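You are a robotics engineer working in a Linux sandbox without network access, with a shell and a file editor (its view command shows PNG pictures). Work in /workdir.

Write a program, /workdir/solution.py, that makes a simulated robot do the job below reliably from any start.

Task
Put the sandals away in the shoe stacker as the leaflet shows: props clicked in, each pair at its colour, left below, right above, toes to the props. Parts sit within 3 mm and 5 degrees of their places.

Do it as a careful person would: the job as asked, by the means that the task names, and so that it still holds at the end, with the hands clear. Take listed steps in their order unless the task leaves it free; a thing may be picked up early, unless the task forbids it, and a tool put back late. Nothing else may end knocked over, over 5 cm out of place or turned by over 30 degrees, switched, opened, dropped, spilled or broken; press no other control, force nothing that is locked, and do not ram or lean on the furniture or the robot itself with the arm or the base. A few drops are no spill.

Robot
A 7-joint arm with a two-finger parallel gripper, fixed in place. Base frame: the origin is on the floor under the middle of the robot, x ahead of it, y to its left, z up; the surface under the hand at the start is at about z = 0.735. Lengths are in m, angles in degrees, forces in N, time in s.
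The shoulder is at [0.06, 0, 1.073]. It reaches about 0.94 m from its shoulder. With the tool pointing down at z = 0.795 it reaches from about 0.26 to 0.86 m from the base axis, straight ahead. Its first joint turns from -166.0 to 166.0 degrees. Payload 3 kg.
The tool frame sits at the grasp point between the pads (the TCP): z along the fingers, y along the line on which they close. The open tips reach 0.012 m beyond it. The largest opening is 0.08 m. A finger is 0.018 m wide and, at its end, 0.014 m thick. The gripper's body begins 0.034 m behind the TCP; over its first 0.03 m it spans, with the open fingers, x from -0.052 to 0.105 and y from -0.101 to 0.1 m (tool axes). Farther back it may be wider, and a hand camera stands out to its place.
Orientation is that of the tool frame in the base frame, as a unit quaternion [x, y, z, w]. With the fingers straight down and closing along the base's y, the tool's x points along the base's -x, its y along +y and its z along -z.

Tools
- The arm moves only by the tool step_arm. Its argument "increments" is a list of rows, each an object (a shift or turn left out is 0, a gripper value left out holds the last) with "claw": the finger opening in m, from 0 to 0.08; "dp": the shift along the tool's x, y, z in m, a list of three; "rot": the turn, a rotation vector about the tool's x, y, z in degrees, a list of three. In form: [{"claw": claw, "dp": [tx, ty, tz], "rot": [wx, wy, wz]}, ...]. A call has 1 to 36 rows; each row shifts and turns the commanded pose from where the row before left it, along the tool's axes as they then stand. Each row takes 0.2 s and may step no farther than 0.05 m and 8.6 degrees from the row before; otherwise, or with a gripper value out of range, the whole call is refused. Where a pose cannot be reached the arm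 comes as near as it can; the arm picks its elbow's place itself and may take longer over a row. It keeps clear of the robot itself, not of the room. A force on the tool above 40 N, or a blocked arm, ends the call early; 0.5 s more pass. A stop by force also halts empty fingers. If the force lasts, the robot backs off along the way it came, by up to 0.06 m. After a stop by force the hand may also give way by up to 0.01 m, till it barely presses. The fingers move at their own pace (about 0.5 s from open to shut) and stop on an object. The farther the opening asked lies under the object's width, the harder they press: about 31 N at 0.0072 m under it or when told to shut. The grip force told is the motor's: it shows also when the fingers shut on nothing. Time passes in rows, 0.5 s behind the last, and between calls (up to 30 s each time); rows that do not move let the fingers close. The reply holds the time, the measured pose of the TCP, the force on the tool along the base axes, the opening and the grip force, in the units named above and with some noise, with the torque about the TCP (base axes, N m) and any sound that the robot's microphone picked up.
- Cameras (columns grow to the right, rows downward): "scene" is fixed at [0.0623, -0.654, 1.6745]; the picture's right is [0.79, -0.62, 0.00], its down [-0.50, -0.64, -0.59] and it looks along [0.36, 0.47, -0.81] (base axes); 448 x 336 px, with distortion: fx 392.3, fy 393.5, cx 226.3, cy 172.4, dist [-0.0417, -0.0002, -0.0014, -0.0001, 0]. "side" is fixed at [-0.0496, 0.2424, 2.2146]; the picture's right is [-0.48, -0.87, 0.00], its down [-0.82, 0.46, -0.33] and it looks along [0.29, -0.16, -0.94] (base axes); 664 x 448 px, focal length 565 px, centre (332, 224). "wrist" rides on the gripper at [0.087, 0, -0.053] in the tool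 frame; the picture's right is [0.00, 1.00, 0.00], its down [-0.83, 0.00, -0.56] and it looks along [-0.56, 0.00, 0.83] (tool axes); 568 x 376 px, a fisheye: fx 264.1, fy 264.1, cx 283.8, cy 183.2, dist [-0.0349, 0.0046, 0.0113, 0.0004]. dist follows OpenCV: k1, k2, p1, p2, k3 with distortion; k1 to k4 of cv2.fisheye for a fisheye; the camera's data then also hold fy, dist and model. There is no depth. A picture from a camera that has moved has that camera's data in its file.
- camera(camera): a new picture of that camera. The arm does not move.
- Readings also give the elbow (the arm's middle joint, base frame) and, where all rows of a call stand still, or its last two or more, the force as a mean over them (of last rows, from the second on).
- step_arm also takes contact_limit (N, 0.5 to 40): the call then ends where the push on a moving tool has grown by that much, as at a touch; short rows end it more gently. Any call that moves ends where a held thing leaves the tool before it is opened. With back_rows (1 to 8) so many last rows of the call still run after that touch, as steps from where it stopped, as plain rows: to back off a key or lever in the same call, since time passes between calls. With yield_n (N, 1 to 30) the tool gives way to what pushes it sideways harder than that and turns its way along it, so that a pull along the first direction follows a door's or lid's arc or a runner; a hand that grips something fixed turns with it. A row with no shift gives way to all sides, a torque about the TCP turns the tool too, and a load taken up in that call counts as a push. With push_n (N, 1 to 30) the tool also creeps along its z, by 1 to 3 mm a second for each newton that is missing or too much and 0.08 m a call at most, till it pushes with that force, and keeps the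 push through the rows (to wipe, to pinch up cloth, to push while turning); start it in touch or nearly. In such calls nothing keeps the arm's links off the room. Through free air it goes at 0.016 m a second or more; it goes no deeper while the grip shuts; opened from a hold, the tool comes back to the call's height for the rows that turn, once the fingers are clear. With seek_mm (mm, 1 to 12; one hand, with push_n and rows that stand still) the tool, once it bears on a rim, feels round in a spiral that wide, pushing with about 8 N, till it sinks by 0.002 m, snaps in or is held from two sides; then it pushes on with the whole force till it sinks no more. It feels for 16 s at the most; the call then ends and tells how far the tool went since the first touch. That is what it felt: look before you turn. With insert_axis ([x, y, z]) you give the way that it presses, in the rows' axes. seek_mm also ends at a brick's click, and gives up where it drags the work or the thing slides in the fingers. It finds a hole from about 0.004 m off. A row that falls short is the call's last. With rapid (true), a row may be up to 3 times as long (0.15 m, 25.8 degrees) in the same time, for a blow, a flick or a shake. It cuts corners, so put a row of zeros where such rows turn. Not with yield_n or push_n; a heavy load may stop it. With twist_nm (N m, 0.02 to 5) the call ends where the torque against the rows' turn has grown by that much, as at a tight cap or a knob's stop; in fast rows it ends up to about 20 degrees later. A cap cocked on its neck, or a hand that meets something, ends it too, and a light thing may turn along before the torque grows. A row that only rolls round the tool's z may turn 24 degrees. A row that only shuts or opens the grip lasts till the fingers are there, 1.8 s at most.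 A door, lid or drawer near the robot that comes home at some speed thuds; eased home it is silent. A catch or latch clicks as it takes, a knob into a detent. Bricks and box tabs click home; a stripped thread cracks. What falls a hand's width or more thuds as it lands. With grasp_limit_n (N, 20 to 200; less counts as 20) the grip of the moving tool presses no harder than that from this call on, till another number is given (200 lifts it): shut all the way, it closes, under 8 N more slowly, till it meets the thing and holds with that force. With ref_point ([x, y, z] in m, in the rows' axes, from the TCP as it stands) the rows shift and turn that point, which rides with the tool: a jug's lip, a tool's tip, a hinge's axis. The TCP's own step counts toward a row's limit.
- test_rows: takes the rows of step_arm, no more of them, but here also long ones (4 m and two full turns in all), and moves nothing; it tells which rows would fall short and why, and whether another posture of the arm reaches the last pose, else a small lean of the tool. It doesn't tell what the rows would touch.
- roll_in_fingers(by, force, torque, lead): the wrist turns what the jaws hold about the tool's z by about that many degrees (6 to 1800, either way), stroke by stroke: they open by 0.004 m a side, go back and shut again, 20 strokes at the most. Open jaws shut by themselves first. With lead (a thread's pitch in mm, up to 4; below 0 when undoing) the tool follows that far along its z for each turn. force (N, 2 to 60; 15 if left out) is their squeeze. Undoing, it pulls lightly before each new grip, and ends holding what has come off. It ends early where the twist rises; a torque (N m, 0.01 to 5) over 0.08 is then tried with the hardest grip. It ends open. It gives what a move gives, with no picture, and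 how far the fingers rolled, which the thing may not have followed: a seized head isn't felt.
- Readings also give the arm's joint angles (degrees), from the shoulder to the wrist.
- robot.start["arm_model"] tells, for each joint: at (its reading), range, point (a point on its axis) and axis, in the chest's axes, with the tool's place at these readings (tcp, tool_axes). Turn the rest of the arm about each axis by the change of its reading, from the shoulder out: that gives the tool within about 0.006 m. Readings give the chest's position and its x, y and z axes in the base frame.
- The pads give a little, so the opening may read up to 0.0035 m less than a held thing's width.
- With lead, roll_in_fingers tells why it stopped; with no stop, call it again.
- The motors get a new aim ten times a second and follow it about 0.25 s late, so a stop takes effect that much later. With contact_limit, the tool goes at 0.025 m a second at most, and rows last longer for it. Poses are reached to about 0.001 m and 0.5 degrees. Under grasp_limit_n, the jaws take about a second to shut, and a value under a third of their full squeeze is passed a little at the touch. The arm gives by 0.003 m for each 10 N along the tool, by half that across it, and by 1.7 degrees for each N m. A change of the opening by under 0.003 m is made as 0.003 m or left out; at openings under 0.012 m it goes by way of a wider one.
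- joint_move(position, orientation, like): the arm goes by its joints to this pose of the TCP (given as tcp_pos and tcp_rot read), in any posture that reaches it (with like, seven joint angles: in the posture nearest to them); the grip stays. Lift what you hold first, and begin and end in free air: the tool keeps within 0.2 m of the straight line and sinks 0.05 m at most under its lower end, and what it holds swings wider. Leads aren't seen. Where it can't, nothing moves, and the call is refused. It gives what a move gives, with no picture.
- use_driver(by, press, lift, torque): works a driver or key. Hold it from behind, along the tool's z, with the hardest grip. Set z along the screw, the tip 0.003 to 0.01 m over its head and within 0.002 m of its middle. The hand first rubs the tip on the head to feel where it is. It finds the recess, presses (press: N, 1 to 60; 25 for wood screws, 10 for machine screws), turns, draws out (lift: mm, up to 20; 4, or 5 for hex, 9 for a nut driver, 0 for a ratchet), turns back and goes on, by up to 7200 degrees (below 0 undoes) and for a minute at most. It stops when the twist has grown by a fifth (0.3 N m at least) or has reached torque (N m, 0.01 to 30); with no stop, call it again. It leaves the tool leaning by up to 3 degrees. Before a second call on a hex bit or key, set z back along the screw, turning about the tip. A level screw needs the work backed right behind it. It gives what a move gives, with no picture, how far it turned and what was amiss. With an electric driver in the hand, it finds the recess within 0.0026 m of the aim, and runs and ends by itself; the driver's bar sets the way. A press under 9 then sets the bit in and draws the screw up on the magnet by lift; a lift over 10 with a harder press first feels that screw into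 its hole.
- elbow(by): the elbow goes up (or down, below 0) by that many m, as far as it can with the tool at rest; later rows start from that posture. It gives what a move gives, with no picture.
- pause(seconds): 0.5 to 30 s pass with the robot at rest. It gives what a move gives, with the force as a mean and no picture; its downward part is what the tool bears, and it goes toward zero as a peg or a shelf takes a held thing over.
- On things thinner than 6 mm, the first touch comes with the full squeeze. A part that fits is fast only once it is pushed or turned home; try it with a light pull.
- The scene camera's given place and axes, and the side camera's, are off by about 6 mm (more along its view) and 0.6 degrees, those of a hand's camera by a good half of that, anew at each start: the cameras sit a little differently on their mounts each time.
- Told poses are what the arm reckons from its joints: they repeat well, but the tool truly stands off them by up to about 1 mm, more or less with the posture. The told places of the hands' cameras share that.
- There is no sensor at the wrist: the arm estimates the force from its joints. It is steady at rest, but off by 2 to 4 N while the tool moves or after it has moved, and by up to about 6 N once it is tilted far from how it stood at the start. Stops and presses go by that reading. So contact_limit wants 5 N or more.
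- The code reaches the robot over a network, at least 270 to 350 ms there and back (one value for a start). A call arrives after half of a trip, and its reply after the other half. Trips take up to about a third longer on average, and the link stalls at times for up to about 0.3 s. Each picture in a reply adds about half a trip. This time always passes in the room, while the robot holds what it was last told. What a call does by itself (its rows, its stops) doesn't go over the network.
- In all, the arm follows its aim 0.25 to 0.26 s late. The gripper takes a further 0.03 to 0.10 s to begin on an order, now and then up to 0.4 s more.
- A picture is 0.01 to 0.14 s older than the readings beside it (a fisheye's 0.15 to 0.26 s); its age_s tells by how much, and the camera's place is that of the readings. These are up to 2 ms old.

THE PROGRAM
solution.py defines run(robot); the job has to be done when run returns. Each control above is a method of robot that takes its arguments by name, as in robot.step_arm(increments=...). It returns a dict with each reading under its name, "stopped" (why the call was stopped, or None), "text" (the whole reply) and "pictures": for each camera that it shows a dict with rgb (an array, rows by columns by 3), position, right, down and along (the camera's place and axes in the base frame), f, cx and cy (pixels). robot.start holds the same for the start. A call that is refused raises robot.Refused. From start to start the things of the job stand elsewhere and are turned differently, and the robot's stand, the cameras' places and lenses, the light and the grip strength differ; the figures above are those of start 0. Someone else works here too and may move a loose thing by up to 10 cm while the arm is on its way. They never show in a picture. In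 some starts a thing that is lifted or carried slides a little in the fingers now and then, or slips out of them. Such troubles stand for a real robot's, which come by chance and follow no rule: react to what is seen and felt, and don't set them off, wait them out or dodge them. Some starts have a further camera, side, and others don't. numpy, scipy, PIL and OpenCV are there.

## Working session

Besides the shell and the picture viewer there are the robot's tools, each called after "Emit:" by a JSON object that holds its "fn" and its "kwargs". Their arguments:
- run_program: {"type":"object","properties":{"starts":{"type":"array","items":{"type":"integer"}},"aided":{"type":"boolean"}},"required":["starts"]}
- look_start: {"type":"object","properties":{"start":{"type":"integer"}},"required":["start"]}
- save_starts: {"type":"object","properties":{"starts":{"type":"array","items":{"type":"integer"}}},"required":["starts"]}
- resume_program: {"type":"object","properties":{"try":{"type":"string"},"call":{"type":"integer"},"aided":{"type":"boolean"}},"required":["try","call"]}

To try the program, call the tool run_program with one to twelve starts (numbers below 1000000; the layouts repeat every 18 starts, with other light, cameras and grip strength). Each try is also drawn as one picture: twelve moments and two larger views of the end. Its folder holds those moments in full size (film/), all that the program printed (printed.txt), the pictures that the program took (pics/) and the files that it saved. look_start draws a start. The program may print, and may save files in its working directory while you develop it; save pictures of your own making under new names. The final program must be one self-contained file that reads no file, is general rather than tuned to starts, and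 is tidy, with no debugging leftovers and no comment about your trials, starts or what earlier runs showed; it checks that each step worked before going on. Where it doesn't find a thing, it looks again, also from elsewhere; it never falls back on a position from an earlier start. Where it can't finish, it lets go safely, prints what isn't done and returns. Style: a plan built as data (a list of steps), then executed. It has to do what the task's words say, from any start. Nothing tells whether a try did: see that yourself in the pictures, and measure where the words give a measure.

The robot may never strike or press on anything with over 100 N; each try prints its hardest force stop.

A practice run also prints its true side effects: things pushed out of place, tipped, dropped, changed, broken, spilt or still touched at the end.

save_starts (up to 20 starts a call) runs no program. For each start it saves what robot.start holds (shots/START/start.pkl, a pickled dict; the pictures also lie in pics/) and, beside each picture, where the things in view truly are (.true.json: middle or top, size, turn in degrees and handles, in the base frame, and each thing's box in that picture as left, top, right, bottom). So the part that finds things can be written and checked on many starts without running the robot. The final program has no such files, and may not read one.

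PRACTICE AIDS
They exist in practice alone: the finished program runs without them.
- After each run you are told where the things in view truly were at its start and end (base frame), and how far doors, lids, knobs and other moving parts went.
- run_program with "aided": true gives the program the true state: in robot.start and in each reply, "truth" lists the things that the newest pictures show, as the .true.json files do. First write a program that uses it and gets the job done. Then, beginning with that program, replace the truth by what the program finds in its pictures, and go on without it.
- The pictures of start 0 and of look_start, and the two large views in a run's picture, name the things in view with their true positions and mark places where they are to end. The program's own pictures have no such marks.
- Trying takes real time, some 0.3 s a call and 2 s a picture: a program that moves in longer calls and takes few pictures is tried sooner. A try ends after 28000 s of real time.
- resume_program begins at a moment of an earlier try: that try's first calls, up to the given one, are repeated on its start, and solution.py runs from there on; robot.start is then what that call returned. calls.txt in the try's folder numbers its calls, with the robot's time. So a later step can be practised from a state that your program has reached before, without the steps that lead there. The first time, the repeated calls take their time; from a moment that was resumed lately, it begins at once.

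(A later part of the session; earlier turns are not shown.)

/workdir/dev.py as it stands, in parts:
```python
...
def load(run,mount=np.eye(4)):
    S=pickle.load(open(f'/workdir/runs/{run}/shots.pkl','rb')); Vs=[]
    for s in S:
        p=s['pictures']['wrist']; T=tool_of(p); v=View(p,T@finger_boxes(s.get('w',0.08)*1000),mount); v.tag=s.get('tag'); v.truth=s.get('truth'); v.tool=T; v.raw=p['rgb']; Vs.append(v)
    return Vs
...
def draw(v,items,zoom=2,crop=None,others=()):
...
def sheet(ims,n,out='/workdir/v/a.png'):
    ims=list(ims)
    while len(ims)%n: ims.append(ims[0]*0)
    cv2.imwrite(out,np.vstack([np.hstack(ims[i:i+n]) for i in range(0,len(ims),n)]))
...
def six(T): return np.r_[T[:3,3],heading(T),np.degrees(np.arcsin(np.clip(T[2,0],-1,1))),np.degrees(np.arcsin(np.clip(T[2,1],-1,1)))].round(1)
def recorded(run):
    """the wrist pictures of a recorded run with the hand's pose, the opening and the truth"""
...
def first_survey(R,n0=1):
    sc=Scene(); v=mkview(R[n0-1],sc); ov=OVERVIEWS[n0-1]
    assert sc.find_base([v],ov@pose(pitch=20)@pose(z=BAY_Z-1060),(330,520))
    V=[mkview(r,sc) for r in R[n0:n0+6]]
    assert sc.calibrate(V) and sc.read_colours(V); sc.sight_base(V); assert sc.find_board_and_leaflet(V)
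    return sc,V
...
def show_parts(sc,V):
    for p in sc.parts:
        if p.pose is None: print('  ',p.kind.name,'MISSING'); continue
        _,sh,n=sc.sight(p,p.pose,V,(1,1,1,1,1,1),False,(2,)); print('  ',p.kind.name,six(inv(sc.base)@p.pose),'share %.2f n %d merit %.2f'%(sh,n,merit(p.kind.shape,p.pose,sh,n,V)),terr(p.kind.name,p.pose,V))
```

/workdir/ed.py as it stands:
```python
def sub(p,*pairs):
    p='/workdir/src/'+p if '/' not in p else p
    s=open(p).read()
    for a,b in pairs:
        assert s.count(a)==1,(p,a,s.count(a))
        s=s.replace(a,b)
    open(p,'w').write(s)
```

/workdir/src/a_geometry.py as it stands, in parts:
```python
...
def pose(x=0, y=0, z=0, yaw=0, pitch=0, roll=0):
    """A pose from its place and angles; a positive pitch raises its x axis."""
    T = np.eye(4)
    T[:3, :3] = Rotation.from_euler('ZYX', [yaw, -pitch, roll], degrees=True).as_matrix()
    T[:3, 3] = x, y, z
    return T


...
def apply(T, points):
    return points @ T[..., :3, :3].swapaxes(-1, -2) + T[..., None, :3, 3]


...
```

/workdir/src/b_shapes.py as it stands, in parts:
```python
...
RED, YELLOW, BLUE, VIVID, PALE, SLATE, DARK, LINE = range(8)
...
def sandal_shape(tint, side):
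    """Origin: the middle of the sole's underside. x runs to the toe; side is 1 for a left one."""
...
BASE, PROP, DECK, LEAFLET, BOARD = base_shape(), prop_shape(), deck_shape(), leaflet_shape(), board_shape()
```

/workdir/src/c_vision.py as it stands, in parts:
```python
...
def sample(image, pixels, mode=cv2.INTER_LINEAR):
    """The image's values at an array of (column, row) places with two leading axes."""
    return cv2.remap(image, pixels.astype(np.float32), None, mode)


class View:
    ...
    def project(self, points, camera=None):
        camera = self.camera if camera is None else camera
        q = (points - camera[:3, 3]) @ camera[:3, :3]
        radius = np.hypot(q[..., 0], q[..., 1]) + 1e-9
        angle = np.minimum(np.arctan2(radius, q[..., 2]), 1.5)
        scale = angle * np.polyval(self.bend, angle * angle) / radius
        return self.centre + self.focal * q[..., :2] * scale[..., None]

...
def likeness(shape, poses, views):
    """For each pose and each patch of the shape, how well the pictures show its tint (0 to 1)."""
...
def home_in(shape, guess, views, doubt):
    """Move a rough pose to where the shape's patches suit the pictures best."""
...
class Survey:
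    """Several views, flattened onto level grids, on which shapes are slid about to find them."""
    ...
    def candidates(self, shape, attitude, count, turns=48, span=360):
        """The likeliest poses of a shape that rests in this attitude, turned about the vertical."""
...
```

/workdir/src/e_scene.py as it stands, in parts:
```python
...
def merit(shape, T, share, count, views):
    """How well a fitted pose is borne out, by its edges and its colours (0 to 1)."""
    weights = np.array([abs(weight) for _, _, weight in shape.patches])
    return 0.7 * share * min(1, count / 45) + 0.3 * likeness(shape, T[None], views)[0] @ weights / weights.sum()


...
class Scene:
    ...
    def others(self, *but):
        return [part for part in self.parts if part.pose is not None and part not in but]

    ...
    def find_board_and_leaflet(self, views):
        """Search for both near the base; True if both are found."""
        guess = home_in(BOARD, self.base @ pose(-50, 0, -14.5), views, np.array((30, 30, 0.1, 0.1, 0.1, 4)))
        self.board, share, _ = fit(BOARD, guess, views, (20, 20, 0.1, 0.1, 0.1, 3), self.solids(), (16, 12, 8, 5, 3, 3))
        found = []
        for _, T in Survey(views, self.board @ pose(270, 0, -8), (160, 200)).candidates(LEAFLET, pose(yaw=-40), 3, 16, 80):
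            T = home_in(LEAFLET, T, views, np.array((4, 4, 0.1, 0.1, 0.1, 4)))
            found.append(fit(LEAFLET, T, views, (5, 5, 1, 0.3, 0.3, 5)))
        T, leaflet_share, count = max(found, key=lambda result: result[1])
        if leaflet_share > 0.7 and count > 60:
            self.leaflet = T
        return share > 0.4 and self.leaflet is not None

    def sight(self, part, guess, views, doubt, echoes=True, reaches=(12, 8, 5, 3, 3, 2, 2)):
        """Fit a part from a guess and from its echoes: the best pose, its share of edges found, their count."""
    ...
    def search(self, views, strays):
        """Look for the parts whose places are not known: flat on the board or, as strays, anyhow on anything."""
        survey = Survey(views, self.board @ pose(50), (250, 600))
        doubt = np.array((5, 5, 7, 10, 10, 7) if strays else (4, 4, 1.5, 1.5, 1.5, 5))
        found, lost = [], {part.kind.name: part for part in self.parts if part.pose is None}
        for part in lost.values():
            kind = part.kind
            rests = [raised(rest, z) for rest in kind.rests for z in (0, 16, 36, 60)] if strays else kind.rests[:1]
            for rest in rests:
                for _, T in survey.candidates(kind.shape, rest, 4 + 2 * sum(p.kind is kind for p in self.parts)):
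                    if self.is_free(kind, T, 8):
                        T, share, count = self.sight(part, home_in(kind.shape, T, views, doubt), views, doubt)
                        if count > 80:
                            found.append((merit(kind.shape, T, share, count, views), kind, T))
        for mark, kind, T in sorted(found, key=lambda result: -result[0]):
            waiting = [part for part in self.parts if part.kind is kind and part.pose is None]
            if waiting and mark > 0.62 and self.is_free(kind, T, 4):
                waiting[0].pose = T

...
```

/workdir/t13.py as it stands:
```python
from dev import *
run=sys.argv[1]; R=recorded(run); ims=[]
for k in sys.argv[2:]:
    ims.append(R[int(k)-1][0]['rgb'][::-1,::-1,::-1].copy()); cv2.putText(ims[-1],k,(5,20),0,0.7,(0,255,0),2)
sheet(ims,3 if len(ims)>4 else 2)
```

View /workdir/v/a.png

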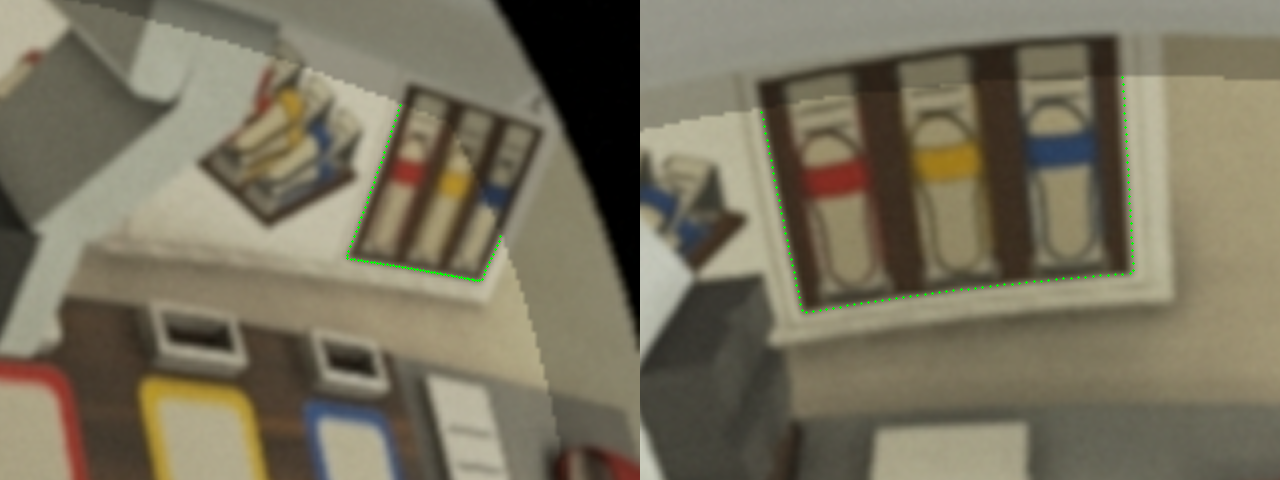

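```bash
cd /workdir; python3 - <<'EOF'
from ed import sub
sub('e_scene.py',("self.board @ pose(270, 0, -8), (160, 200)).candidates(LEAFLET, pose(yaw=-40), 3, 16, 80)","self.board @ pose(300, -80, -8), (200, 360)).candidates(LEAFLET, pose(yaw=-40), 8, 16, 80)"),
("self.board @ pose(50), (250, 600))","self.board @ pose(80), (300, 620))"))
EOF
grep -n "TROUBLE" -B7 runs/013_start32/log.txt | head -9 | cut -c1-200; awk '/SURVEY/{c++} c==2' runs/013_start32/log.txt | grep -v "   sight" | cut -c1-200 | head -30; ls runs/013_start32/film
```

```text
149-[174 p38 334.6]  INSPECT deck yellow True [ 0.4  0.6 -0.1 -0.   0.2  0.2]
150-[174 p38 334.6] STEP deck red
151-[174 p38 334.6]  approach deck [  1.6 213.4 -14.2  -0.4  -0.1   0.3] grip [-15.    0.   14.8 180.  -12.   -0. ] 74 strain 0.4
152-[177 p39 339.1]    sight deck share 0.99 n 268 merit 0.94 moved [ 0.   0.6 -0.8 -0.4  0.1 -0. ] err [-0.   1.   0.5] yaw 0.0 tilt 0.2/0
153-[177 p39 339.1]    sight right red sandal share 0.92 n 112 merit 0.85 moved [-0.2  0.3 -0.5  0.1 -0.3  0.4] err [ 0.   0.3 -0.4] yaw 0.3 tilt 0.6/0
154-[182 p39 348.4]  picked [ 0.3 -0.   0.  -0.  -0.   0. ] w 57.1 f 40.5 [  58.   50.   19.   98.  -42.   30. -119.]
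155-[184 p39 351.9]    >> step_arm ['heard: thud', 'stopped in row 12: the held thing left the tool; the commanded pose is now the measured one'] F [-1.0, 0.9, -0.8]
156:[185 p39 353.7] TROUBLE <run_path>.Trouble: it slipped out of the fingers [ 290.4  602.1  884.3 -134.8  -21.9   -0.1] w 0.0
--
[189 p39 360.5] SURVEY
[207 p45 392.7]    base (array([ 0.4, -0.2, -0.7,  0. , -0.1,  0.1]), 'err [-0.7  1.1  0.4] yaw 0.4 tilt 0.2/0') share 0.85 n 7136
[207 p45 392.7] search True 12 9.5s
[207 p45 392.7]       prop (array([101.,  -0.,   0.,   0.,   0.,   0.]), 'seated', 'err [-0.1  0.4  0.6] yaw 0.4 tilt 0.0/0')
[207 p45 392.7]       prop (array([ 101., -100.,    0.,    0.,    0.,    0.]), 'seated', 'err [0.5 0.8 0.6] yaw 0.4 tilt 0.0/0')
[207 p45 392.7]       prop (array([101., 100.,   0.,   0.,   0.,   0.]), 'seated', 'err [-0.1  0.7  0.6] yaw 0.4 tilt 0.0/0')
[207 p45 392.7]       deck (array([ 3.3,  0.6, 44.3,  0.1, 12.6, -0. ]), 'seated', 'err [0.3 0.3 1.5] yaw -0.5 tilt 12.6/13')
[207 p45 392.7]       deck (array([  4.7, 172.2,  -5.4,  -1.3,   0.3, -15.7]), '', 'err [-0.  -0.6  0.7] yaw 0.1 tilt 15.7/16')
[207 p45 392.7]       deck (array([  -1.2, -218.1,  -15.3,   -0.5,   -0.2,   -0.2]), '', 'err [0.3 0.1 0.2] yaw -0.1 tilt 0.3/0')
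[207 p45 392.7]       left yellow sandal (array([ 0.1,  0.6, -0.5,  1. , -0.3, -0.1]), 'seated', 'err [0.2 1.1 0.4] yaw 0.3 tilt 0.3/0')
[207 p45 392.7]       right yellow sandal (array([-167.4, -358.7,  -14.9,   87.6,   -0.6,    1.2]), '', 'err [ 0.7 -0.2 -0. ] yaw -0.1 tilt 1.3/0')
[207 p45 392.7]       left red sandal (array([-0.1, 99.3, -0.1,  1.2, -0.1, -0.1]), 'seated', 'err [-0.   0.   0.8] yaw -0.4 tilt 0.1/0')
[207 p45 392.7]       right red sandal (array([-47. , 356. , -14.8, -87.5,   0.2,  -0.1]), '', 'err [0.2 0.2 0. ] yaw -0.1 tilt 0.2/0')
[207 p45 392.7]       left blue sandal (array([ -0.6, -99.2,   0.8,   0.8,  -0.7,   0.1]), 'seated', 'err [-0.4  0.9  1.6] yaw 0.2 tilt 0.7/0')
[207 p45 392.7]       right blue sandal (array([ -52.2, -359.6,  -14.9,   90.5,   -0.7,   -1.1]), '', 'err [ 0.6 -0.  -0. ] yaw -0.1 tilt 1.3/0')
[207 p45 392.7] STEP deck red
[207 p45 392.7] stopover deck None 0.1s
[207 p45 392.7] stopover left red sandal (array([-37. ,   2.2,  15.1, 180. , -12. ,  -0. ]), array([ 52.7, 348.3, -14.5,  89.6,   0. ,   0. ])) 2.1s
[207 p45 392.7]  approach left red sandal [-0.1 99.3 -0.1  1.2 -0.1 -0.1] grip [-37.    2.2  15.1 180.  -12.   -0. ] 56 strain 9.1
[215 p46 425.3]  picked [-0.5 -0.2  0.1 -0.2  0.3  0.4] w 33.8 f 11.3 [  52.   38.   14.  116.  -40.   18. -128.]
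[219 p47 438.2]    load True [-0.8 -0.4  0.2 -0.3  0.3  0.4] fits 1 first 0.90 n 108 best 0.90 err [0.3 0.6 1.2] yaw 1.0 tilt 0.2/0
[222 p47 443.2]    >> step_arm ['stopped in row 6: the force on the tool changed by as much as was asked; the commanded pose now lies on the ro'] F [-1.2, -0.9, 1.9]
[223 p47 444.5] STEP left red sandal red
[223 p47 444.5]  approach left red sandal [ 51.7 348.2 -14.5  89.6  -0.1  -0.1] grip [-37.    2.2  15.1   0.   12.    0. ] 68 strain 9.9
[231 p48 461.8]  picked [-0.3  0.5  0.1 -0.1  0.1  0.1] w 33.7 f 11.4 [ 66.  70.  20.  59. -11.  48. -55.]
[234 p49 468.3]    load True [-0.7 -0.6  0.2 -0.3  0.3  0.1] fits 1 first 0.97 n 108 best 0.97 err [0.4 0.  1.2] yaw 0.5 tilt 0.2/1
[234 p49 468.3]    base (array([ 0.7,  0.1, -0.9,  0. ,  0. ,  0.3]), 'err [0.  1.2 0.2] yaw 0.4 tilt 0.3/0') share 0.86 n 513
[236 p50 470.3]    load True [-0.6 -1.   0.  -0.5  0.3  0.1] fits 1 first 0.96 n 108 best 0.96 err [0.2 0.8 1. ] yaw 0.4 tilt 0.5/1
[236 p50 470.3]    base (array([-0.2, -0.1, -0.3,  0. ,  0.1,  0.2]), 'err [-0.2  1.1  0.7] yaw 0.4 tilt 0.2/0') share 0.86 n 221
[236 p50 470.3]    settled in 0 [-0.29, 0.17, 0.1, 0.22, -0.01, -0.02]
00_0s.png
01_24s.png
02_68s.png
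03_101s.png
04_131s.png
05_168s.png
06_212s.png
07_270s.png
08_339s.png
09_457s.png
10_574s.png
11_675s.png
```

```bash
cd /workdir; echo == 20; grep -n "TROUBLE\|MISSING\|REFUSED\|REGROUP\|search" runs/013_start20/log.txt | cut -c1-190;  echo == 21; grep "TROUBLE" -B7 runs/013_start21/log.txt | cut -c1-190; echo == 25; grep "40\b.*N\|above" -B4 -A3 runs/013_start25/log.txt | cut -c1-220; echo == 29; grep "TROUBLE" -B5 runs/013_start29/log.txt | cut -c1-190
```

```text
== 20
7:[ 22 p7  34.5] search False 11 18.4s
8:[ 22 p7  34.5] search True 11 4.5s
21:[ 37 p12  82.8] search True 11 5.5s
30:[ 37 p12  82.8]       left red sandal MISSING
56:[ 58 p17 130.6] REGROUP [ 76.1  53.3 -78.6 129.2  64.2  60.  -42.4]
108:[119 p30 241.6] TROUBLE <run_path>.Trouble: no left red sandal is to be seen [ 500.7   -6.3  851.1 -179.8   -0.1   -0.5] w 56.3
119:[138 p36 276.7] search True 12 6.1s
137:[149 p37 312.1] TROUBLE <run_path>.Trouble: it slipped out of the fingers [489.6  94.5 819.5  -0.3 -12.   -0.3] w 30.4
148:[171 p43 346.3] search True 12 3.0s
199:[210 p52 417.8] REGROUP [ -49.   -21.    73.3  173.7   58.1   23.  -123. ]
221:[235 p55 458.4] REGROUP [-153.1   -8.1  161.9  161.2   37.8   -1.8 -208.4]
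222:[236 p55 462.8] REFUSED joint_move it found no way there; nothing moved
223:[236 p55 462.8] TROUBLE Refused: it found no way there; nothing moved [ 478.5   -9.  1080.8  179.7   -0.2   -0.2] w 57.3
317:[341 p79 663.7] REGROUP [ -99.9    4.5   88.9  147.6 -149.3   -3.3  -41.8]
== 21
[221 p50 399.0]  INSPECT right yellow sandal yellow True [ 0.4 -0.4 -0.2 -0.1 -0.1 -0.5]
[221 p50 399.0] STEP right red sandal red
[221 p50 399.0]  approach right red sandal [-54.1 388.5 -14.1  86.5  -0.1  -0.5] grip [-21.   -2.2  13.5  -0.    0.    0. ] 68 strain 0.0
[224 p51 404.9]    sight right red sandal share 0.87 n 104 merit 0.82 moved [ 1.3 -0.2  0.1  0.3 -0.3 -0.1] err [2.  1.9 1.6] yaw -0.4 tilt 0.3/0
[229 p51 413.4]  picked [ 0.9  0.4 -0.2  0.   0.3 -0.3] w 35.3 f 12.2 [ 65.  52.  26.  94. -32.  41. -26.]
[232 p52 419.6]    load False [ 0.9  0.4 -0.2  0.   0.3 -0.3] fits 80 first 0.20 n 82 best 1.00 err [289.   72.  -12.4] yaw 87.6 tilt 0.3/0
[232 p52 419.6]    base (array([ 0.4, -0.4, -1.3, -0. , -0. ,  0.4]), 'err [-1.8  1.8  0.5] yaw 0.2 tilt 0.4/0') share 0.63 n 914
[232 p52 419.6] TROUBLE <run_path>.Trouble: the right red sandal has shifted too far in the fingers [293.2 492.5 860.   45.3  13.1   0.3] w 33.9
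--
[273 p62 505.7]  lowered True [ 0.3 -0.5 -0.5 -0.  -0.2  0.3]
[277 p63 509.7]    base (array([ 0. ,  0.2, -0.2, -0.1, -0.2,  0.2]), 'err [-3.1  2.5  1.6] yaw 0.1 tilt 0.3/0') share 0.83 n 878
[277 p63 509.7]    sight deck share 0.99 n 260 merit 0.91 moved [ 0.2 -0.7 -0.8 -0.3  0.3  0.1] err [-2.   2.7  1.7] yaw 0.1 tilt 12.3/13
[277 p63 509.7]  INSPECT deck red True [ 0.2 -0.7 -0.8 -0.3  0.3  0.1]
[277 p63 509.7] STEP right red sandal red
[277 p63 509.7]  approach right red sandal [-176.   169.8  -14.8  -89.4    0.1   -0.4] grip [-21.   -2.2  13.5 180.    0.    0. ] 68 strain 1.1
[280 p64 517.1]    sight right red sandal share 0.95 n 122 merit 0.90 moved [-0.3  0.5  0.2 -0.   0.  -0.1] err [-2.1 -1.1  1. ] yaw 0.5 tilt 0.4/0
[286 p64 528.2] TROUBLE <run_path>.Trouble: the fingers missed the right red sandal [127.6 460.7 757.8 135.6   0.1   0.6] w 31.1
== 25
[ 63 p15 127.4]  approach prop [-179.5 -210.3  -14.7  -90.6    0.3   -0. ] grip [ 0.  0. 58. -0.  0.  0.] 80 strain 0.1
[ 66 p16 133.2]    sight prop share 0.82 n 173 merit 0.83 moved [-0.3 -0.2 -0.  -0.1  0.4  0.4] err [0.3 0.9 0.4] yaw -0.1 tilt 0.1/0
[ 66 p16 133.2]    sight deck share 0.99 n 253 merit 0.98 moved [ 0.1  0.1  0.2  0.1 -0.1  0.2] err [ 1.1 -0.2  0.4] yaw 0.2 tilt 0.2/0
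[ 66 p16 133.2]    sight right yellow sandal share 0.88 n 110 merit 0.83 moved [-0.6  0.2  0.3 -0.1 -0.5  0.2] err [-0.7 -0.9 -0.1] yaw 0.1 tilt 0.8/0
[ 71 p16 141.7]    >> step_arm ['stopped in row 1: the force on the tool passed its limit at 40 N (the readings are from after the stop); the c'] F [-1.0, 0.3, 2.1]
[ 71 p16 141.7]  picked [ 0.  -0.7  0.2 -0.4 -0.1 -0.1] w 69.4 f 28.4 [  1.   6. -18. 167.  13.   8.  60.]
[ 74 p17 146.9]    load True [-1.4  0.2 -0.2 -0.7  0.2 -0.4] fits 1 first 0.90 n 171 best 0.90 err [1.7 0.5 0.8] yaw 0.6 tilt 0.7/1
[ 74 p17 146.9]    base (array([-0.1,  0.1,  0.1,  0. , -0.1,  0. ]), 'err [0.2 0.1 0.8] yaw 0.1 tilt 0.1/0') share 0.87 n 636
== 29
[163 p36 298.6] STEP deck red
[163 p36 298.6]  approach deck [  0.2 216.  -15.1   0.   -0.    0.4] grip [-15.    0.   14.8 180.  -12.   -0. ] 74 strain 3.2
[166 p37 309.9]    sight deck share 0.96 n 268 merit 0.87 moved [-0.4  0.2  0.4 -0.2  0.  -0.1] err [0.8 0.2 0.6] yaw -0.0 tilt 0.2/0
[166 p37 309.9]    sight right red sandal share 0.91 n 113 merit 0.83 moved [-0.2 -0.3  0.2 -0.3 -0.1  0.3] err [-0.5  1.4 -0.7] yaw 0.2 tilt 0.2/0
[170 p37 316.9]    >> step_arm ['stopped in row 10: the force on the tool changed by as much as was asked; the commanded pose now lies on the r'] F [1.0, -1.1, 1.5]
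[170 p37 316.9] TROUBLE <run_path>.Trouble: the fingers met something at the deck [533.4 258.2 766.1 179.9 -11.9  -0. ] w 74.1
--
[247 p55 464.9]  approach right red sandal [-49.6 357.6 -15.3 -86.9  -0.    0.5] grip [-21.   -2.2  13.5 180.    0.    0. ] 68 strain 5.2
[247 p55 464.9] REGROUP [  81.1    3.8  -87.6  157.4  -63.3   -7.  -121.2]
[252 p56 478.4]    sight right red sandal share 0.92 n 121 merit 0.84 moved [-0.4  0.1  0.6 -0.3 -0.3  0. ] err [-0.5  1.7  0.1] yaw 0.0 tilt 0.4/0
[257 p56 486.7]  picked [-1.1  0.6 -0.2 -0.2 -0.1 -0.3] w 33.0 f 22.8 [ 32.  40.  12. 112. -17.  29. -37.]
[259 p56 489.3]    >> step_arm ['stopped in row 7: the held thing left the tool; the commanded pose is now the measured one'] F [-1.0, 0.7, -1.1]
[260 p56 491.1] TROUBLE <run_path>.Trouble: it slipped out of the fingers [495.2 420.6 875.3  92.8  -0.3  -0.3] w 31.0
--
[282 p62 526.5] STEP right red sandal red
[282 p62 526.5]  approach right red sandal [-46.7 364.5 -15.2 -85.   -0.4   1.3] grip [-21.   -2.2  13.5 180.    0.    0. ] 68 strain 6.7
[285 p63 542.5]    sight right red sandal share 0.90 n 121 merit 0.84 moved [-0.5 -0.   0.1 -0.6 -0.6  0. ] err [-0.4  1.5 -0.3] yaw -0.1 tilt 0.7/0
[290 p63 551.3]  picked [ 0.1  0.5 -0.2  0.2  0.3  0. ] w 33.0 f 16.0 [ 34.  41.  10. 111. -15.  30. -40.]
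[292 p63 555.2]    >> step_arm ['stopped in row 14: the held thing left the tool; the commanded pose is now the measured one'] F [-0.5, 2.1, 0.9]
[293 p63 557.1] TROUBLE <run_path>.Trouble: it slipped out of the fingers [501.3 297.4 874.1 133.8  -6.1  -0.5] w 32.2
```

```bash
cd /workdir; head -8 runs/013_start21/log.txt | cut -c1-190; grep -h "calibrate" runs/013_*/log.txt | cut -c16-190; python3 t13.py 013_start21 51 52 53 64 65 67
```

```text
[  0 p0   0.0] SURVEY
[  4 p1   6.4] find_base True (array([387.2, 446.5, 757.5,  45.2,   0. ,   0. ]), 'err [-7.3 -0.5  0.5] yaw 0.2 tilt 0.0/0') 0.7s
[ 22 p7  40.0] calibrate True [1.28, 0.63, 0.36, -0.37, 0.25, 0.14] [389.4 451.6 758.8  45.1   0.    0. ] err [-2.1  1.6  1.8] yaw 0.1 tilt 0.0/0
[ 22 p7  40.0] colours True [103.4  95.7  79.3] {'red': 100, 'yellow': 0, 'blue': -100}
[ 22 p7  40.0]    base (array([-0. , -0.1,  0.1,  0. , -0.1,  0.1]), 'err [-2.1  1.5  2. ] yaw 0.1 tilt 0.2/0') share 0.95 n 4700
[ 22 p7  40.0] board True [-48.8   0.4 -14.5  -0.   -0.    0. ] [143.9  -9.4 -22.2  -0.4   0.   -0.1]
[ 22 p7  40.0] search False 12 15.5s
[ 22 p7  40.0]       prop (array([-178.7, -135. ,  -14.8,  -90.3,   -0.1,    0.3]), '', 'err [-1.7 -1.1  1.5] yaw -0.1 tilt 0.3/0')
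calibrate True [1.78, -5.82, 2.59, -0.49, 0.02, -0.19] [497.2  -8.8 757.9  -0.    0.    0. ] err [ 0.2 -0.8  0.9] yaw -0.0 tilt 0.0/0
calibrate True [1.28, 0.63, 0.36, -0.37, 0.25, 0.14] [389.4 451.6 758.8  45.1   0.    0. ] err [-2.1  1.6  1.8] yaw 0.1 tilt 0.0/0
calibrate True [2.51, 1.26, -1.11, -0.1, 0.07, 0.07] [426.9 487.3 757.9  45.1   0.    0. ] err [-0.6  1.   0.9] yaw 0.1 tilt 0.0/0
calibrate True [0.17, -0.67, 4.91, 0.07, 0.2, -0.25] [545.2  41.3 757.9   0.    0.    0. ] err [-1.8 -0.7  0.9] yaw 0.0 tilt 0.0/0
calibrate True [1.09, -0.3, 4.52, 0.09, 0.22, 0.39] [548.3  92.6 757.9   0.    0.    0. ] err [1.3 0.6 0.9] yaw 0.0 tilt 0.0/0
calibrate True [-3.11, 0.42, -5.17, -0.33, -0.05, -0.16] [547.1  91.9 757.6   0.    0.    0. ] err [ 0.1 -0.1  0.6] yaw 0.0 tilt 0.0/0
calibrate True [-0.48, -0.74, 2.12, -0.3, 0.22, -0.07] [392.8 450.8 757.8  45.    0.    0. ] err [-0.3 -1.4  0.8] yaw 0.0 tilt 0.0/0
calibrate True [0.6, 0.87, 0.53, -0.13, 0.09, -0.07] [355.8 486.9 757.8  45.    0.    0. ] err [-1.   0.8  0.8] yaw 0.0 tilt 0.0/0
calibrate True [-1.92, -0.23, -2.93, -0.28, -0.32, 0.05] [547.4  41.9 758.    0.    0.    0. ] err [ 0.4 -0.1  1. ] yaw 0.0 tilt 0.0/0
calibrate True [0.84, -4.77, -1.29, 0.27, 0.26, -0.05] [392.4 451.  758.6  45.    0.    0. ] err [-0.4 -1.   1.6] yaw 0.0 tilt 0.0/0
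calibrate True [-2.86, 0.68, -1.78, -0.26, 0.17, 0.34] [391.6 522.3 758.1  45.    0.    0. ] err [-0.7 -0.2  1.1] yaw -0.0 tilt 0.0/0
calibrate True [-1.02, -0.52, -5.11, -0.07, -0.06, 0.19] [428.8 344.6 757.8  44.9   0.    0. ] err [-0.4 -1.6  0.8] yaw -0.1 tilt 0.0/0
```

View /workdir/v/a.png

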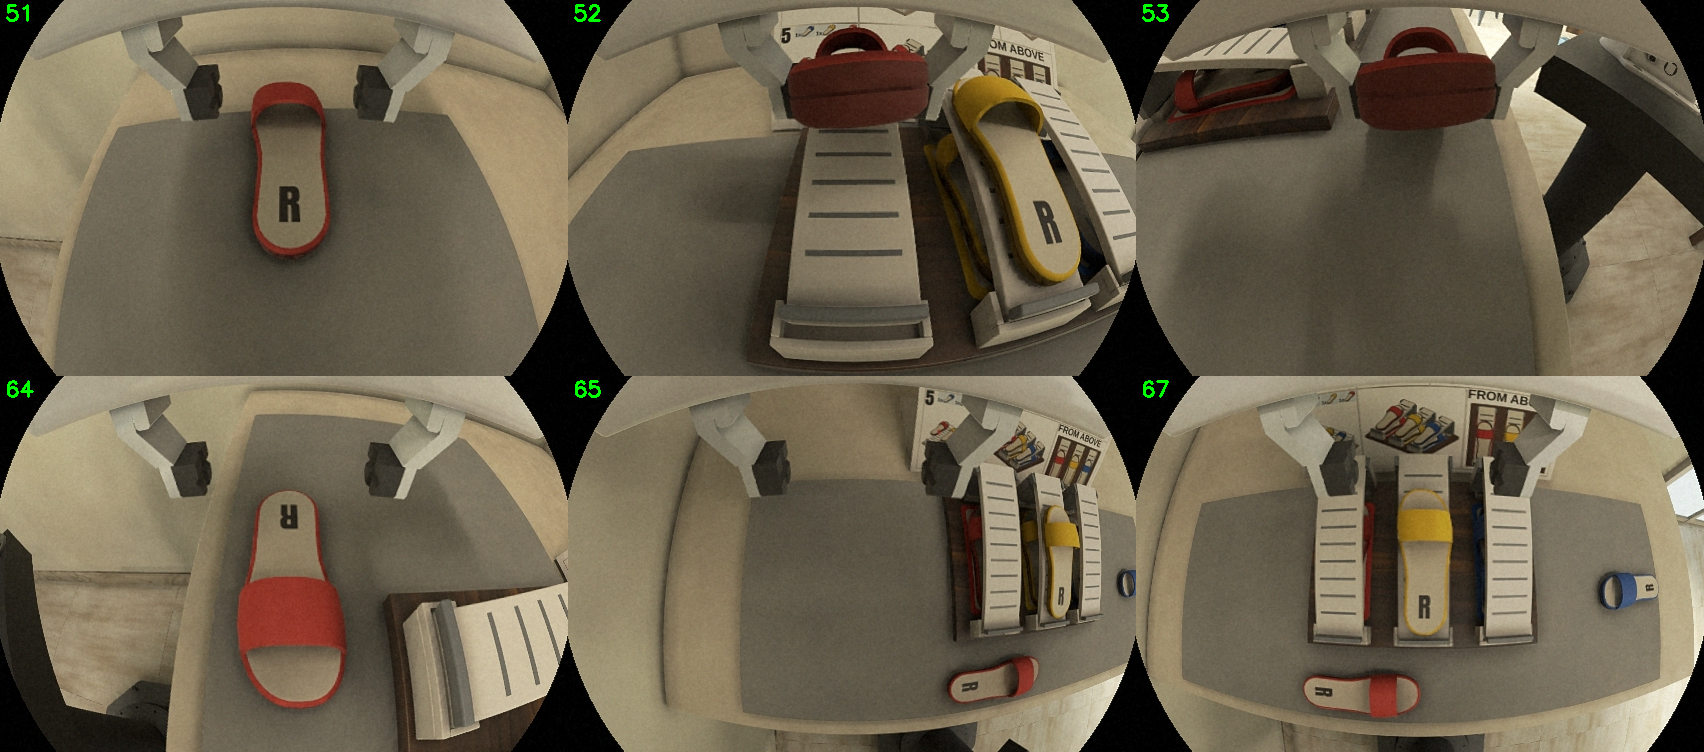

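```bash
cd /workdir; cat > tp.py <<'EOF'
import pickle,sys,numpy as np
T=pickle.load(open(f'/workdir/runs/{sys.argv[1]}/tape.pkl','rb'))
for i in range(int(sys.argv[2]),int(sys.argv[3])+1):
    n,kw,r=T[i]
    if n in('test_rows','camera'): continue
    k={a:(b if a!='increments' else (len(b),b[0].get('claw'))) for a,b in kw.items() if a not in('orientation',)}
    if isinstance(r,str): print(i,n,k,r); continue
    print(i,n,k,'t %.1f'%r['time'],np.round(np.array(r['tcp_pos'])*1000,1),'F',r['ft_force'],'w %.1f'%(r['grip_width']*1000),r['grasp_force'],np.round(r['joint angles']).astype(int),(r['stopped'] or '')[:50])
EOF
python3 tp.py 013_start21 281 288; grep "picked" runs/013_start21/log.txt | tail -3; echo; python3 tp.py 013_start20 205 240; grep -h "picked" runs/013_*/log.txt | grep " w 3" | sed 's/.* w \([0-9.]*\) f \([0-9.]*\).*/\1,\2/' | tr '\n' ' '
```

```text
281 step_arm {'increments': (1, 0.068)} t 519.4 [146.7 443.9 837.1] F [0.5, 1.3, 0.7] w 69.1 0.1 [ 72  11   6 146  -4  23 -54] 
283 step_arm {'increments': (6, None)} t 521.8 [127.9 460.9 797.2] F [0.6, 0.5, -0.9] w 69.1 0.0 [ 74  19   6 143  -6  19 -50] 
284 step_arm {'increments': (10, None), 'contact_limit': 8} t 524.6 [127.6 460.8 757.8] F [1.8, -0.6, 0.1] w 69.1 0.1 [ 75  26   5 141  -8  14 -48] 
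285 step_arm {'increments': (1, 0.031)} t 526.3 [127.6 460.7 757.8] F [1.8, -0.7, 0.2] w 31.1 0.0 [ 75  26   5 141  -8  14 -48] 
286 pause {'seconds': 1} t 528.2 [127.6 460.7 757.8] F [1.8, -0.7, 0.2] w 31.1 0.0 [ 75  26   5 141  -8  14 -48] 
287 step_arm {'increments': (1, 0.056)} t 529.5 [127.6 460.7 757.8] F [1.8, -0.6, 0.1] w 56.1 0.0 [ 75  26   5 141  -8  14 -48] 
288 step_arm {'increments': (10, None)} t 532.4 [127.5 459.9 907.5] F [2.0, 1.3, -1.1] w 56.1 0.0 [ 70   2  11 144   0  35 -54] 
[266 p60 496.8]  picked [-0.5 -0.   0.2  0.2 -0.1 -0.2] w 57.1 f 28.7 [  72.   29.  -14.  128.  -61.   -0. -103.]
[314 p71 585.3]  picked [ 0.2 -0.5  1.4  0.  -0.1 -0.1] w 35.0 f 11.5 [ 77.  26.   4. 136. -36.  40. -24.]
[335 p75 622.8]  picked [ 0.5 -0.  -0.4 -0.3 -0.   0.1] w 35.0 f 12.7 [  14.   37.    1.  118.   -2.   24. -120.]

206 step_arm {'increments': (8, None)} t 410.5 [ 502.5 -105.3  851.3] F [-1.0, 2.1, 0.9] w 56.3 0.2 [ -26    9   12  146   -4   25 -190] 
209 step_arm {'increments': (17, None)} t 417.8 [333.8  22.6 835.2] F [0.5, -0.2, 0.6] w 56.3 0.0 [ -49  -21   73  174   58   23 -123] 
211 step_arm {'increments': (14, None)} t 423.5 [ 479.5   -9.2 1080. ] F [-0.3, -0.1, 1.4] w 56.3 0.0 [ -60  -38   51  139   31   70 -111] 
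212 joint_move {'position': [0.47979619536816864, -0.00923729700377781, 1.08], 'like': [-1.2704813223743363, -22.59958175177176, 0.0003012210262988209, 140.8867430289844, 0.0008445745377796684, 61.71046028444107, -74.41480744971835]} t 426.2 [ 479.9   -9.  1080. ] F [1.9, 2.0, 0.6] w 56.3 0.1 [ -1 -23  -1 141   0  62 -74] 
214 step_arm {'increments': (14, None)} t 430.6 [332.7  49.7 836.7] F [-1.0, -0.6, 2.9] w 56.3 0.0 [ -41  -20   69  174   55   22 -116] 
216 step_arm {'increments': (1, 0.066)} t 432.5 [332.7  49.7 836.7] F [-1.0, -0.6, 2.8] w 66.2 0.1 [ -41  -20   69  174   55   22 -116] 
218 step_arm {'increments': (6, None)} t 435.1 [317.9  71.5 797.3] F [1.2, 0.7, 1.8] w 66.2 0.0 [ -90   -8  124  172   62    7 -117] 
219 step_arm {'increments': (11, None), 'contact_limit': 8} t 438.3 [318.6  72.6 756.1] F [-0.7, -1.8, -0.6] w 66.2 0.1 [ -99  -25  138  163   98   16 -146] 
220 step_arm {'increments': (1, 0.0)} t 440.0 [318.6  72.3 756.1] F [-0.7, -1.7, -0.3] w 57.3 40.8 [ -99  -25  138  163   98   16 -146] 
222 step_arm {'increments': (24, None)} t 446.7 [457.4  -9.2 851.4] F [-0.3, 1.6, 0.8] w 57.3 41.1 [-116   -5  124  162   38    4 -209] 
224 step_arm {'increments': (2, None)} t 448.9 [457.4  -8.2 841. ] F [-0.2, -0.2, 1.8] w 57.3 41.5 [-155   -5  162  162   35    0 -208] 
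226 step_arm {'increments': (2, None)} t 450.7 [457.2  -8.2 838.7] F [0.0, 0.5, 1.8] w 57.3 40.8 [-156   -6  164  162   37   -1 -210] 
227 step_arm {'increments': (1, None)} t 451.7 [457.9  -7.1 838. ] F [0.4, 0.2, 1.0] w 57.3 40.7 [-156   -6  164  162   37   -1 -209] 
228 step_arm {'increments': (1, None)} t 452.8 [457.6  -7.5 836.8] F [0.6, -0.3, 1.8] w 57.3 40.9 [-157   -7  165  162   38   -2 -210] 
229 step_arm {'increments': (1, None)} t 453.8 [457.7  -7.4 836.2] F [0.1, 0.8, 1.7] w 57.3 41.0 [-156   -7  165  162   38   -2 -210] 
230 step_arm {'increments': (1, None)} t 454.8 [457.6  -7.4 834.8] F [-0.5, 0.8, 1.4] w 57.3 41.2 [-156   -7  165  161   38   -2 -210] 
231 step_arm {'increments': (1, None)} t 455.9 [457.6  -6.9 834.4] F [-1.2, 0.4, 1.2] w 57.3 41.1 [-156   -7  164  161   38   -2 -209] 
232 step_arm {'increments': (10, None), 'contact_limit': 6} t 457.1 [457.8  -6.5 832.9] F [-0.6, 0.4, 1.0] w 57.3 40.9 [-156   -8  165  161   39   -2 -210] 
233 step_arm {'increments': (10, None), 'contact_limit': 9} t 458.4 [457.9  -6.8 831.2] F [0.2, 0.3, 0.1] w 57.3 40.6 [-153   -8  162  161   38   -2 -208] 
236 step_arm {'increments': (13, None)} t 462.8 [ 478.5   -9.  1080.8] F [-0.9, 1.0, 0.1] w 57.3 40.9 [-127   36  132  140  -28   68 -158] 
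237 joint_move {'position': [0.4797931094621485, -0.00937505283405483, 1.08], 'like': [-1.296437874934434, -22.609524278832378, -0.0009122584223387034, 140.8955227824546, 0.00027339714881489805, 61.71149084850761, -181.39308032455446]} REFUSED it found no way there; nothing moved
239 step_arm {'increments': (36, None)} t 472.4 [ 341.  -153.4  846. ] F [-0.1, 1.0, 0.3] w 57.3 41.4 [-145   18  105  167  -42   25   55] 
240 step_arm {'increments': (7, None)} t 474.6 [ 321.3 -174.4  801.2] F [-0.8, 1.2, 0.3] w 57.3 40.8 [-94   8  50 168 -31  10  76] 
34.6,15.2 35.5,17.5 35.2,13.8 34.2,14.6 34.6,14.4 34.2,14.0 34.2,13.7 35.0,13.0 35.4,11.9 35.1,11.5 35.3,12.0 35.3,12.2 35.0,11.5 35.0,12.7 34.4,10.6 34.9,12.4 35.7,17.3 34.9,16.0 34.9,12.3 34.7,13.4 33.5,15.5 34.1,14.3 33.1,17.4 34.1,16.3 33.4,16.4 33.3,16.8 35.1,12.2 33.5,12.6 35.7,13.6 35.4,11.9 35.5,11.5 35.7,11.9 35.7,11.2 35.3,11.6 36.0,13.5 36.0,12.7 35.7,12.0 35.7,12.1 33.3,16.0 32.6,13.1 33.3,15.7 33.6,15.4 33.0,14.2 33.0,14.9 33.4,18.1 33.0,16.5 33.0,12.7 33.4,16.0 33.0,22.8 33.0,16.0 33.9,14.2 33.4,14.7 35.5,11.8 33.8,15.4 35.5,12.7 33.6,14.6 33.4,13.2 34.4,12.0 34.3,14.1 34.2,11.8 33.8,11.3 33.7,11.4 35.8,12.1 34.9,13.0 35.5,13.6 35.2,11.5 35.4,13.6 34.9,11.9 
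```

```bash
cd /workdir; awk '/SURVEY/{c++} c==2' runs/013_start21/log.txt | grep "right red" | head -1 | cut -c1-150;  awk '/SURVEY/{c++} c==3' runs/013_start21/log.txt | grep "      right red" | head -1 | cut -c1-150; cat > t26.py <<'EOF'
from dev import *
run=sys.argv[1]
R=recorded(run); sc,V=first_survey(R)
t=time.time(); sc.search(V,False); print(time.time()-t); show_parts(sc,V)
sheet([draw(v,[(p.kind.shape,p.pose) for p in sc.others()],1) for v in V],3)
EOF
python3 t26.py 013_start20
```

```text
[256 p59 470.4]    sight right red sandal share 0.93 n 431 merit 0.84 moved [ 4.9 -1.7  1.5 -0.  -0.1  0.7] 
[306 p70 562.8]       right red sandal (array([-180.8,   83.5,  -14.6,  -89.1,   -0. ,   -0.6]), '', 'err [-1.5 -1.7  1. ] yaw -0.0 tilt 0.6/0')
10.576218128204346
   prop [-178.9 -135.3  -15.6   89.6    0.2   -0. ] share 0.83 n 650 merit 0.82 err [-1.1 -1.2 -0.2] yaw -0.4 tilt 0.2/0
   prop [-178.9 -210.6  -15.5   89.7   -0.1    0.2] share 0.77 n 523 merit 0.79 err [-1.1 -1.3 -0.1] yaw -0.4 tilt 0.3/0
   prop [-178.9  211.1  -14.4   89.3   -0.9   -0.3] share 0.78 n 536 merit 0.76 err [-1.  -1.3  1. ] yaw -0.7 tilt 0.9/0
   deck [-179.1   40.3  -15.2  -89.9    0.1    0.2] share 0.98 n 1245 merit 0.97 err [0.3 1.1 0.1] yaw 0.1 tilt 0.2/0
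   deck [  0.8 216.2 -14.7   0.1   0.    0.3] share 0.95 n 1289 merit 0.94 err [ 1.1 -0.6  0.6] yaw 0.1 tilt 0.3/0
   deck [   1.  -216.6  -15.2    0.     0.1   -0.1] share 0.94 n 1277 merit 0.93 err [ 1.  -1.3  0.1] yaw 0.0 tilt 0.2/0
   left yellow sandal [-206.   349.7  -14.8  -77.8   -0.8   -0. ] share 0.91 n 250 merit 0.84 err [ 1.4  1.2 -0.1] yaw 0.1 tilt 0.8/0
   right yellow sandal [-173.5 -377.2  -15.9   64.9   -0.7   -0.1] share 0.82 n 316 merit 0.78 err [-0.3 -0.7 -1.2] yaw -0.1 tilt 0.7/0
   left red sandal MISSING
   right red sandal [-49.6 432.9 -14.6 117.   -0.5  -0.5] share 0.89 n 306 merit 0.83 err [-0.9 -0.2  0.1] yaw -0.0 tilt 0.7/0
   left blue sandal [ 65.3 358.2 -14.5 -87.8  -0.6   1.3] share 0.89 n 440 merit 0.83 err [0.8 0.2 0.2] yaw 0.2 tilt 1.4/0
   right blue sandal [ -49.1 -358.5  -14.8   91.1   -0.8   -0.5] share 0.96 n 345 merit 0.88 err [-1.  -0.7 -0.2] yaw 0.1 tilt 0.9/0
```

View /workdir/v/a.png

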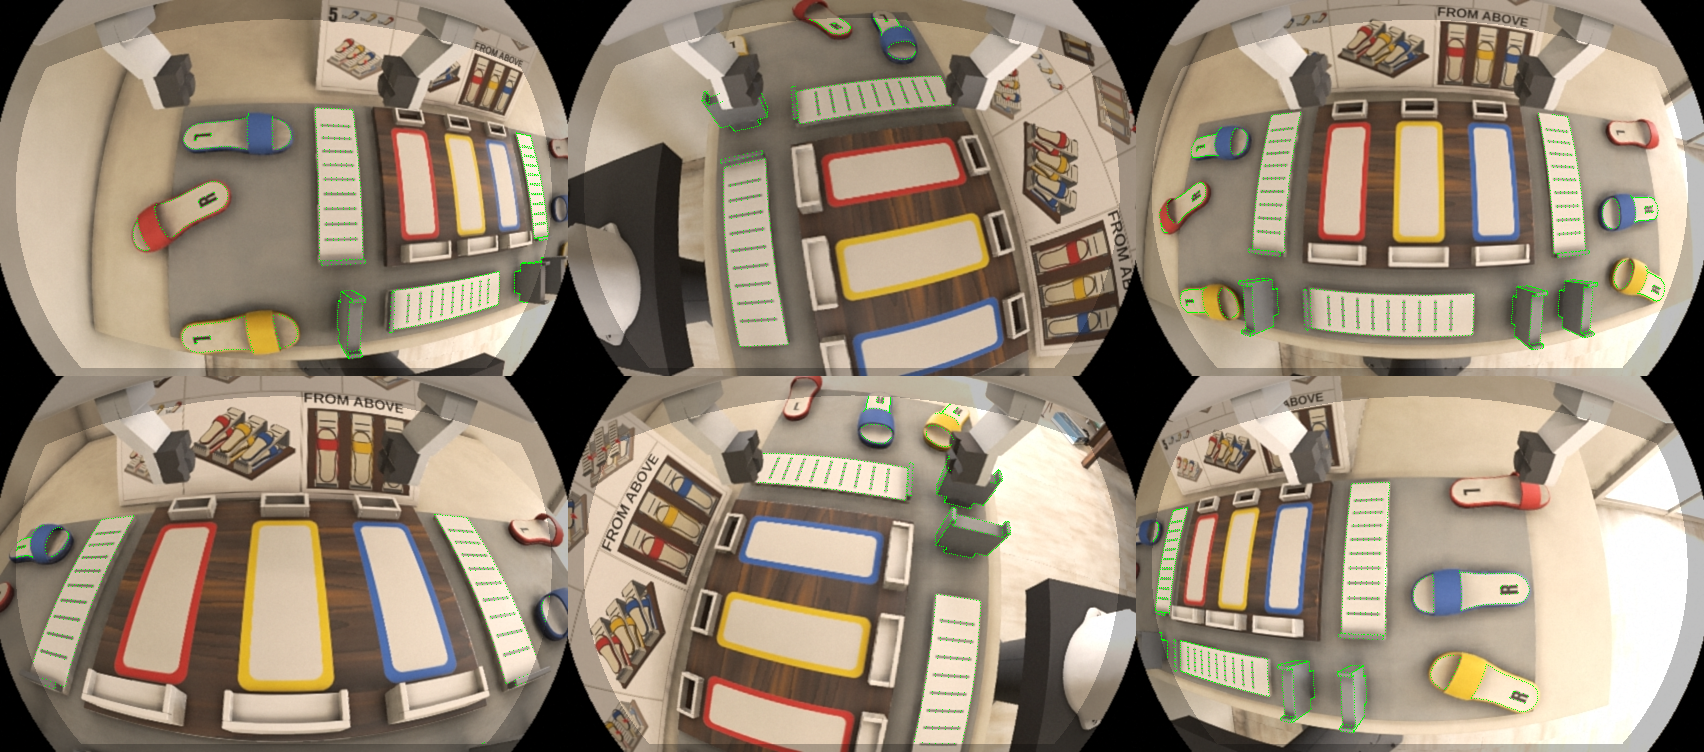

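```bash
cd /workdir; cat > t27.py <<'EOF'
from dev import *
R=recorded('013_start20'); sc,V=first_survey(R)
part=[p for p in sc.parts if p.kind.name=='left red sandal'][0]; kind=part.kind
S=Survey(V, sc.board @ pose(80), (300, 620)); doubt=np.array((4,4,1.5,1.5,1.5,5))
print('true',six(inv(sc.base)@pose(594,-420,743,-84)))
for m,T in S.candidates(kind.shape,kind.rests[0],8):
    T1=home_in(kind.shape,T,V,doubt); r=sc.sight(part,T1,V,doubt)
    print('%.2f'%m,six(inv(sc.base)@T),six(inv(sc.base)@T1),six(inv(sc.base)@r[0]),'%.2f %d'%r[1:],'%.2f'%merit(kind.shape,*r,V),likeness(kind.shape,r[0][None],V))
r=sc.sight(part,pose(594,-420,743,-84),V,doubt);print(six(inv(sc.base)@r[0]),'%.2f %d'%r[1:],'%.2f'%merit(kind.shape,*r,V),likeness(kind.shape,r[0][None],V))
EOF
python3 t27.py
```

```text
true [  97.1 -411.2  -14.9  -84.     0.     0. ]
2.94 [-53.2 432.6 -14.3 120.    0.   -0. ] [-48.7 431.7 -14.4 119.4  -0.7   0.4] [-46.2 434.7 -14.2 116.5  -0.2  -0. ] 0.69 309 0.66 [[0.72 0.63 0.4  0.38]]
2.32 [-101.2  484.5  -14.2  -45.    -0.     0. ] [-98.6 485.5 -14.6 -45.9   0.4  -0.9] [-95.8 484.1 -14.9 -45.    0.1  -1. ] 0.20 216 0.28 [[0.88 0.3  0.13 0.  ]]
1.88 [-113.2  452.5  -14.3  -15.    -0.     0. ] [-112.   459.3  -14.   -12.6    1.5   -1.7] [-109.   461.   -13.8  -11.     1.4   -1.8] 0.11 250 0.22 [[0.78 0.41 0.11 0.  ]]
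1.85 [-69.2 496.6 -14.2 -82.5  -0.    0. ] [-79.3 497.5 -15.5 -69.5   1.3   0.6] [-79.7 495.6 -15.7 -65.4   1.3   0.4] 0.25 208 0.33 [[0.91 0.18 0.25 0.  ]]
1.84 [  39.6 -455.3  -14.8   30.     0.     0. ] [  36.5 -455.4  -15.6   26.9    0.     0.4] [  39.6 -452.5  -15.4   21.6    0.3    0.3] 0.09 272 0.18 [[0.49 0.69 0.06 0.  ]]
1.83 [ -29.2  468.6  -14.2 -165.    -0.    -0. ] [ -30.3  469.3  -13.  -162.3   -0.4    0.7] [ -26.6  469.6  -12.8 -161.4    0.     0.6] 0.07 251 0.17 [[0.68 0.31 0.18 0.  ]]
1.67 [-41.2 436.6 -14.3 172.5   0.   -0. ] [-47.4 438.3 -14.4 154.9  -0.6   1.1] [-46.  436.6 -14.5 147.7   0.1   0.9] 0.22 308 0.30 [[0.88 0.37 0.1  0.02]]
1.67 [-105.2  428.5  -14.3   37.5    0.     0. ] [-108.   430.4  -14.1   32.2    1.1   -0. ] [-109.6  431.4  -13.6   29.2    1.3    0. ] 0.08 315 0.17 [[0.74 0.01 0.17 0.  ]]
[  97.3 -412.1  -15.4  -84.5   -0.3   -0.5] 0.86 372 0.72 [[0.33 0.51 0.26 0.72]]
```

```bash
cd /workdir; cat > t28.py <<'EOF'
from dev import *
R=recorded(sys.argv[1]); sc,V=first_survey(R); print(sc.grey)
def tintim(v):
    t=v.tints; im=np.zeros(t[0].shape+(3,))
    for k,c in ((RED,(0,0,255)),(YELLOW,(0,220,255)),(BLUE,(255,60,0)),(PALE,(200,200,200)),(SLATE,(0,140,0))): im+=t[k][...,None]*c
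    im=im*(1-0.7*t[LINE][...,None])
    return np.clip(im,0,255).astype(np.uint8)[::-1,::-1]
ix=[int(a) for a in sys.argv[2:]]
sheet([V[i].raw[::-1,::-1,::-1] for i in ix]+[tintim(V[i]) for i in ix],len(ix))
T=pose(594,-420,743,-84); sh=sandal_shape(RED,1)
for v in V:
    P=apply(T,sh.patches[0][0]); print(sample(v.rgb,v.project(P)[None])[0].mean(0),sample(v.free,v.project(P)[None]).mean(), sample(v.tints[RED],v.project(P)[None]).mean())
EOF
python3 t28.py 013_start20 2 4 5
```

```text
[135.02 123.21 108.46]
[0. 0. 0.] 0.0 0.0
[0. 0. 0.] 0.0 0.0
[210.13 126.15 113.71] 1.0 0.33675817
[192.22 130.96 119.16] 0.2076823 0.0010387988
[117.43  69.55  61.02] 0.0 0.0
[163.95  87.84  75.88] 0.0 0.0
```

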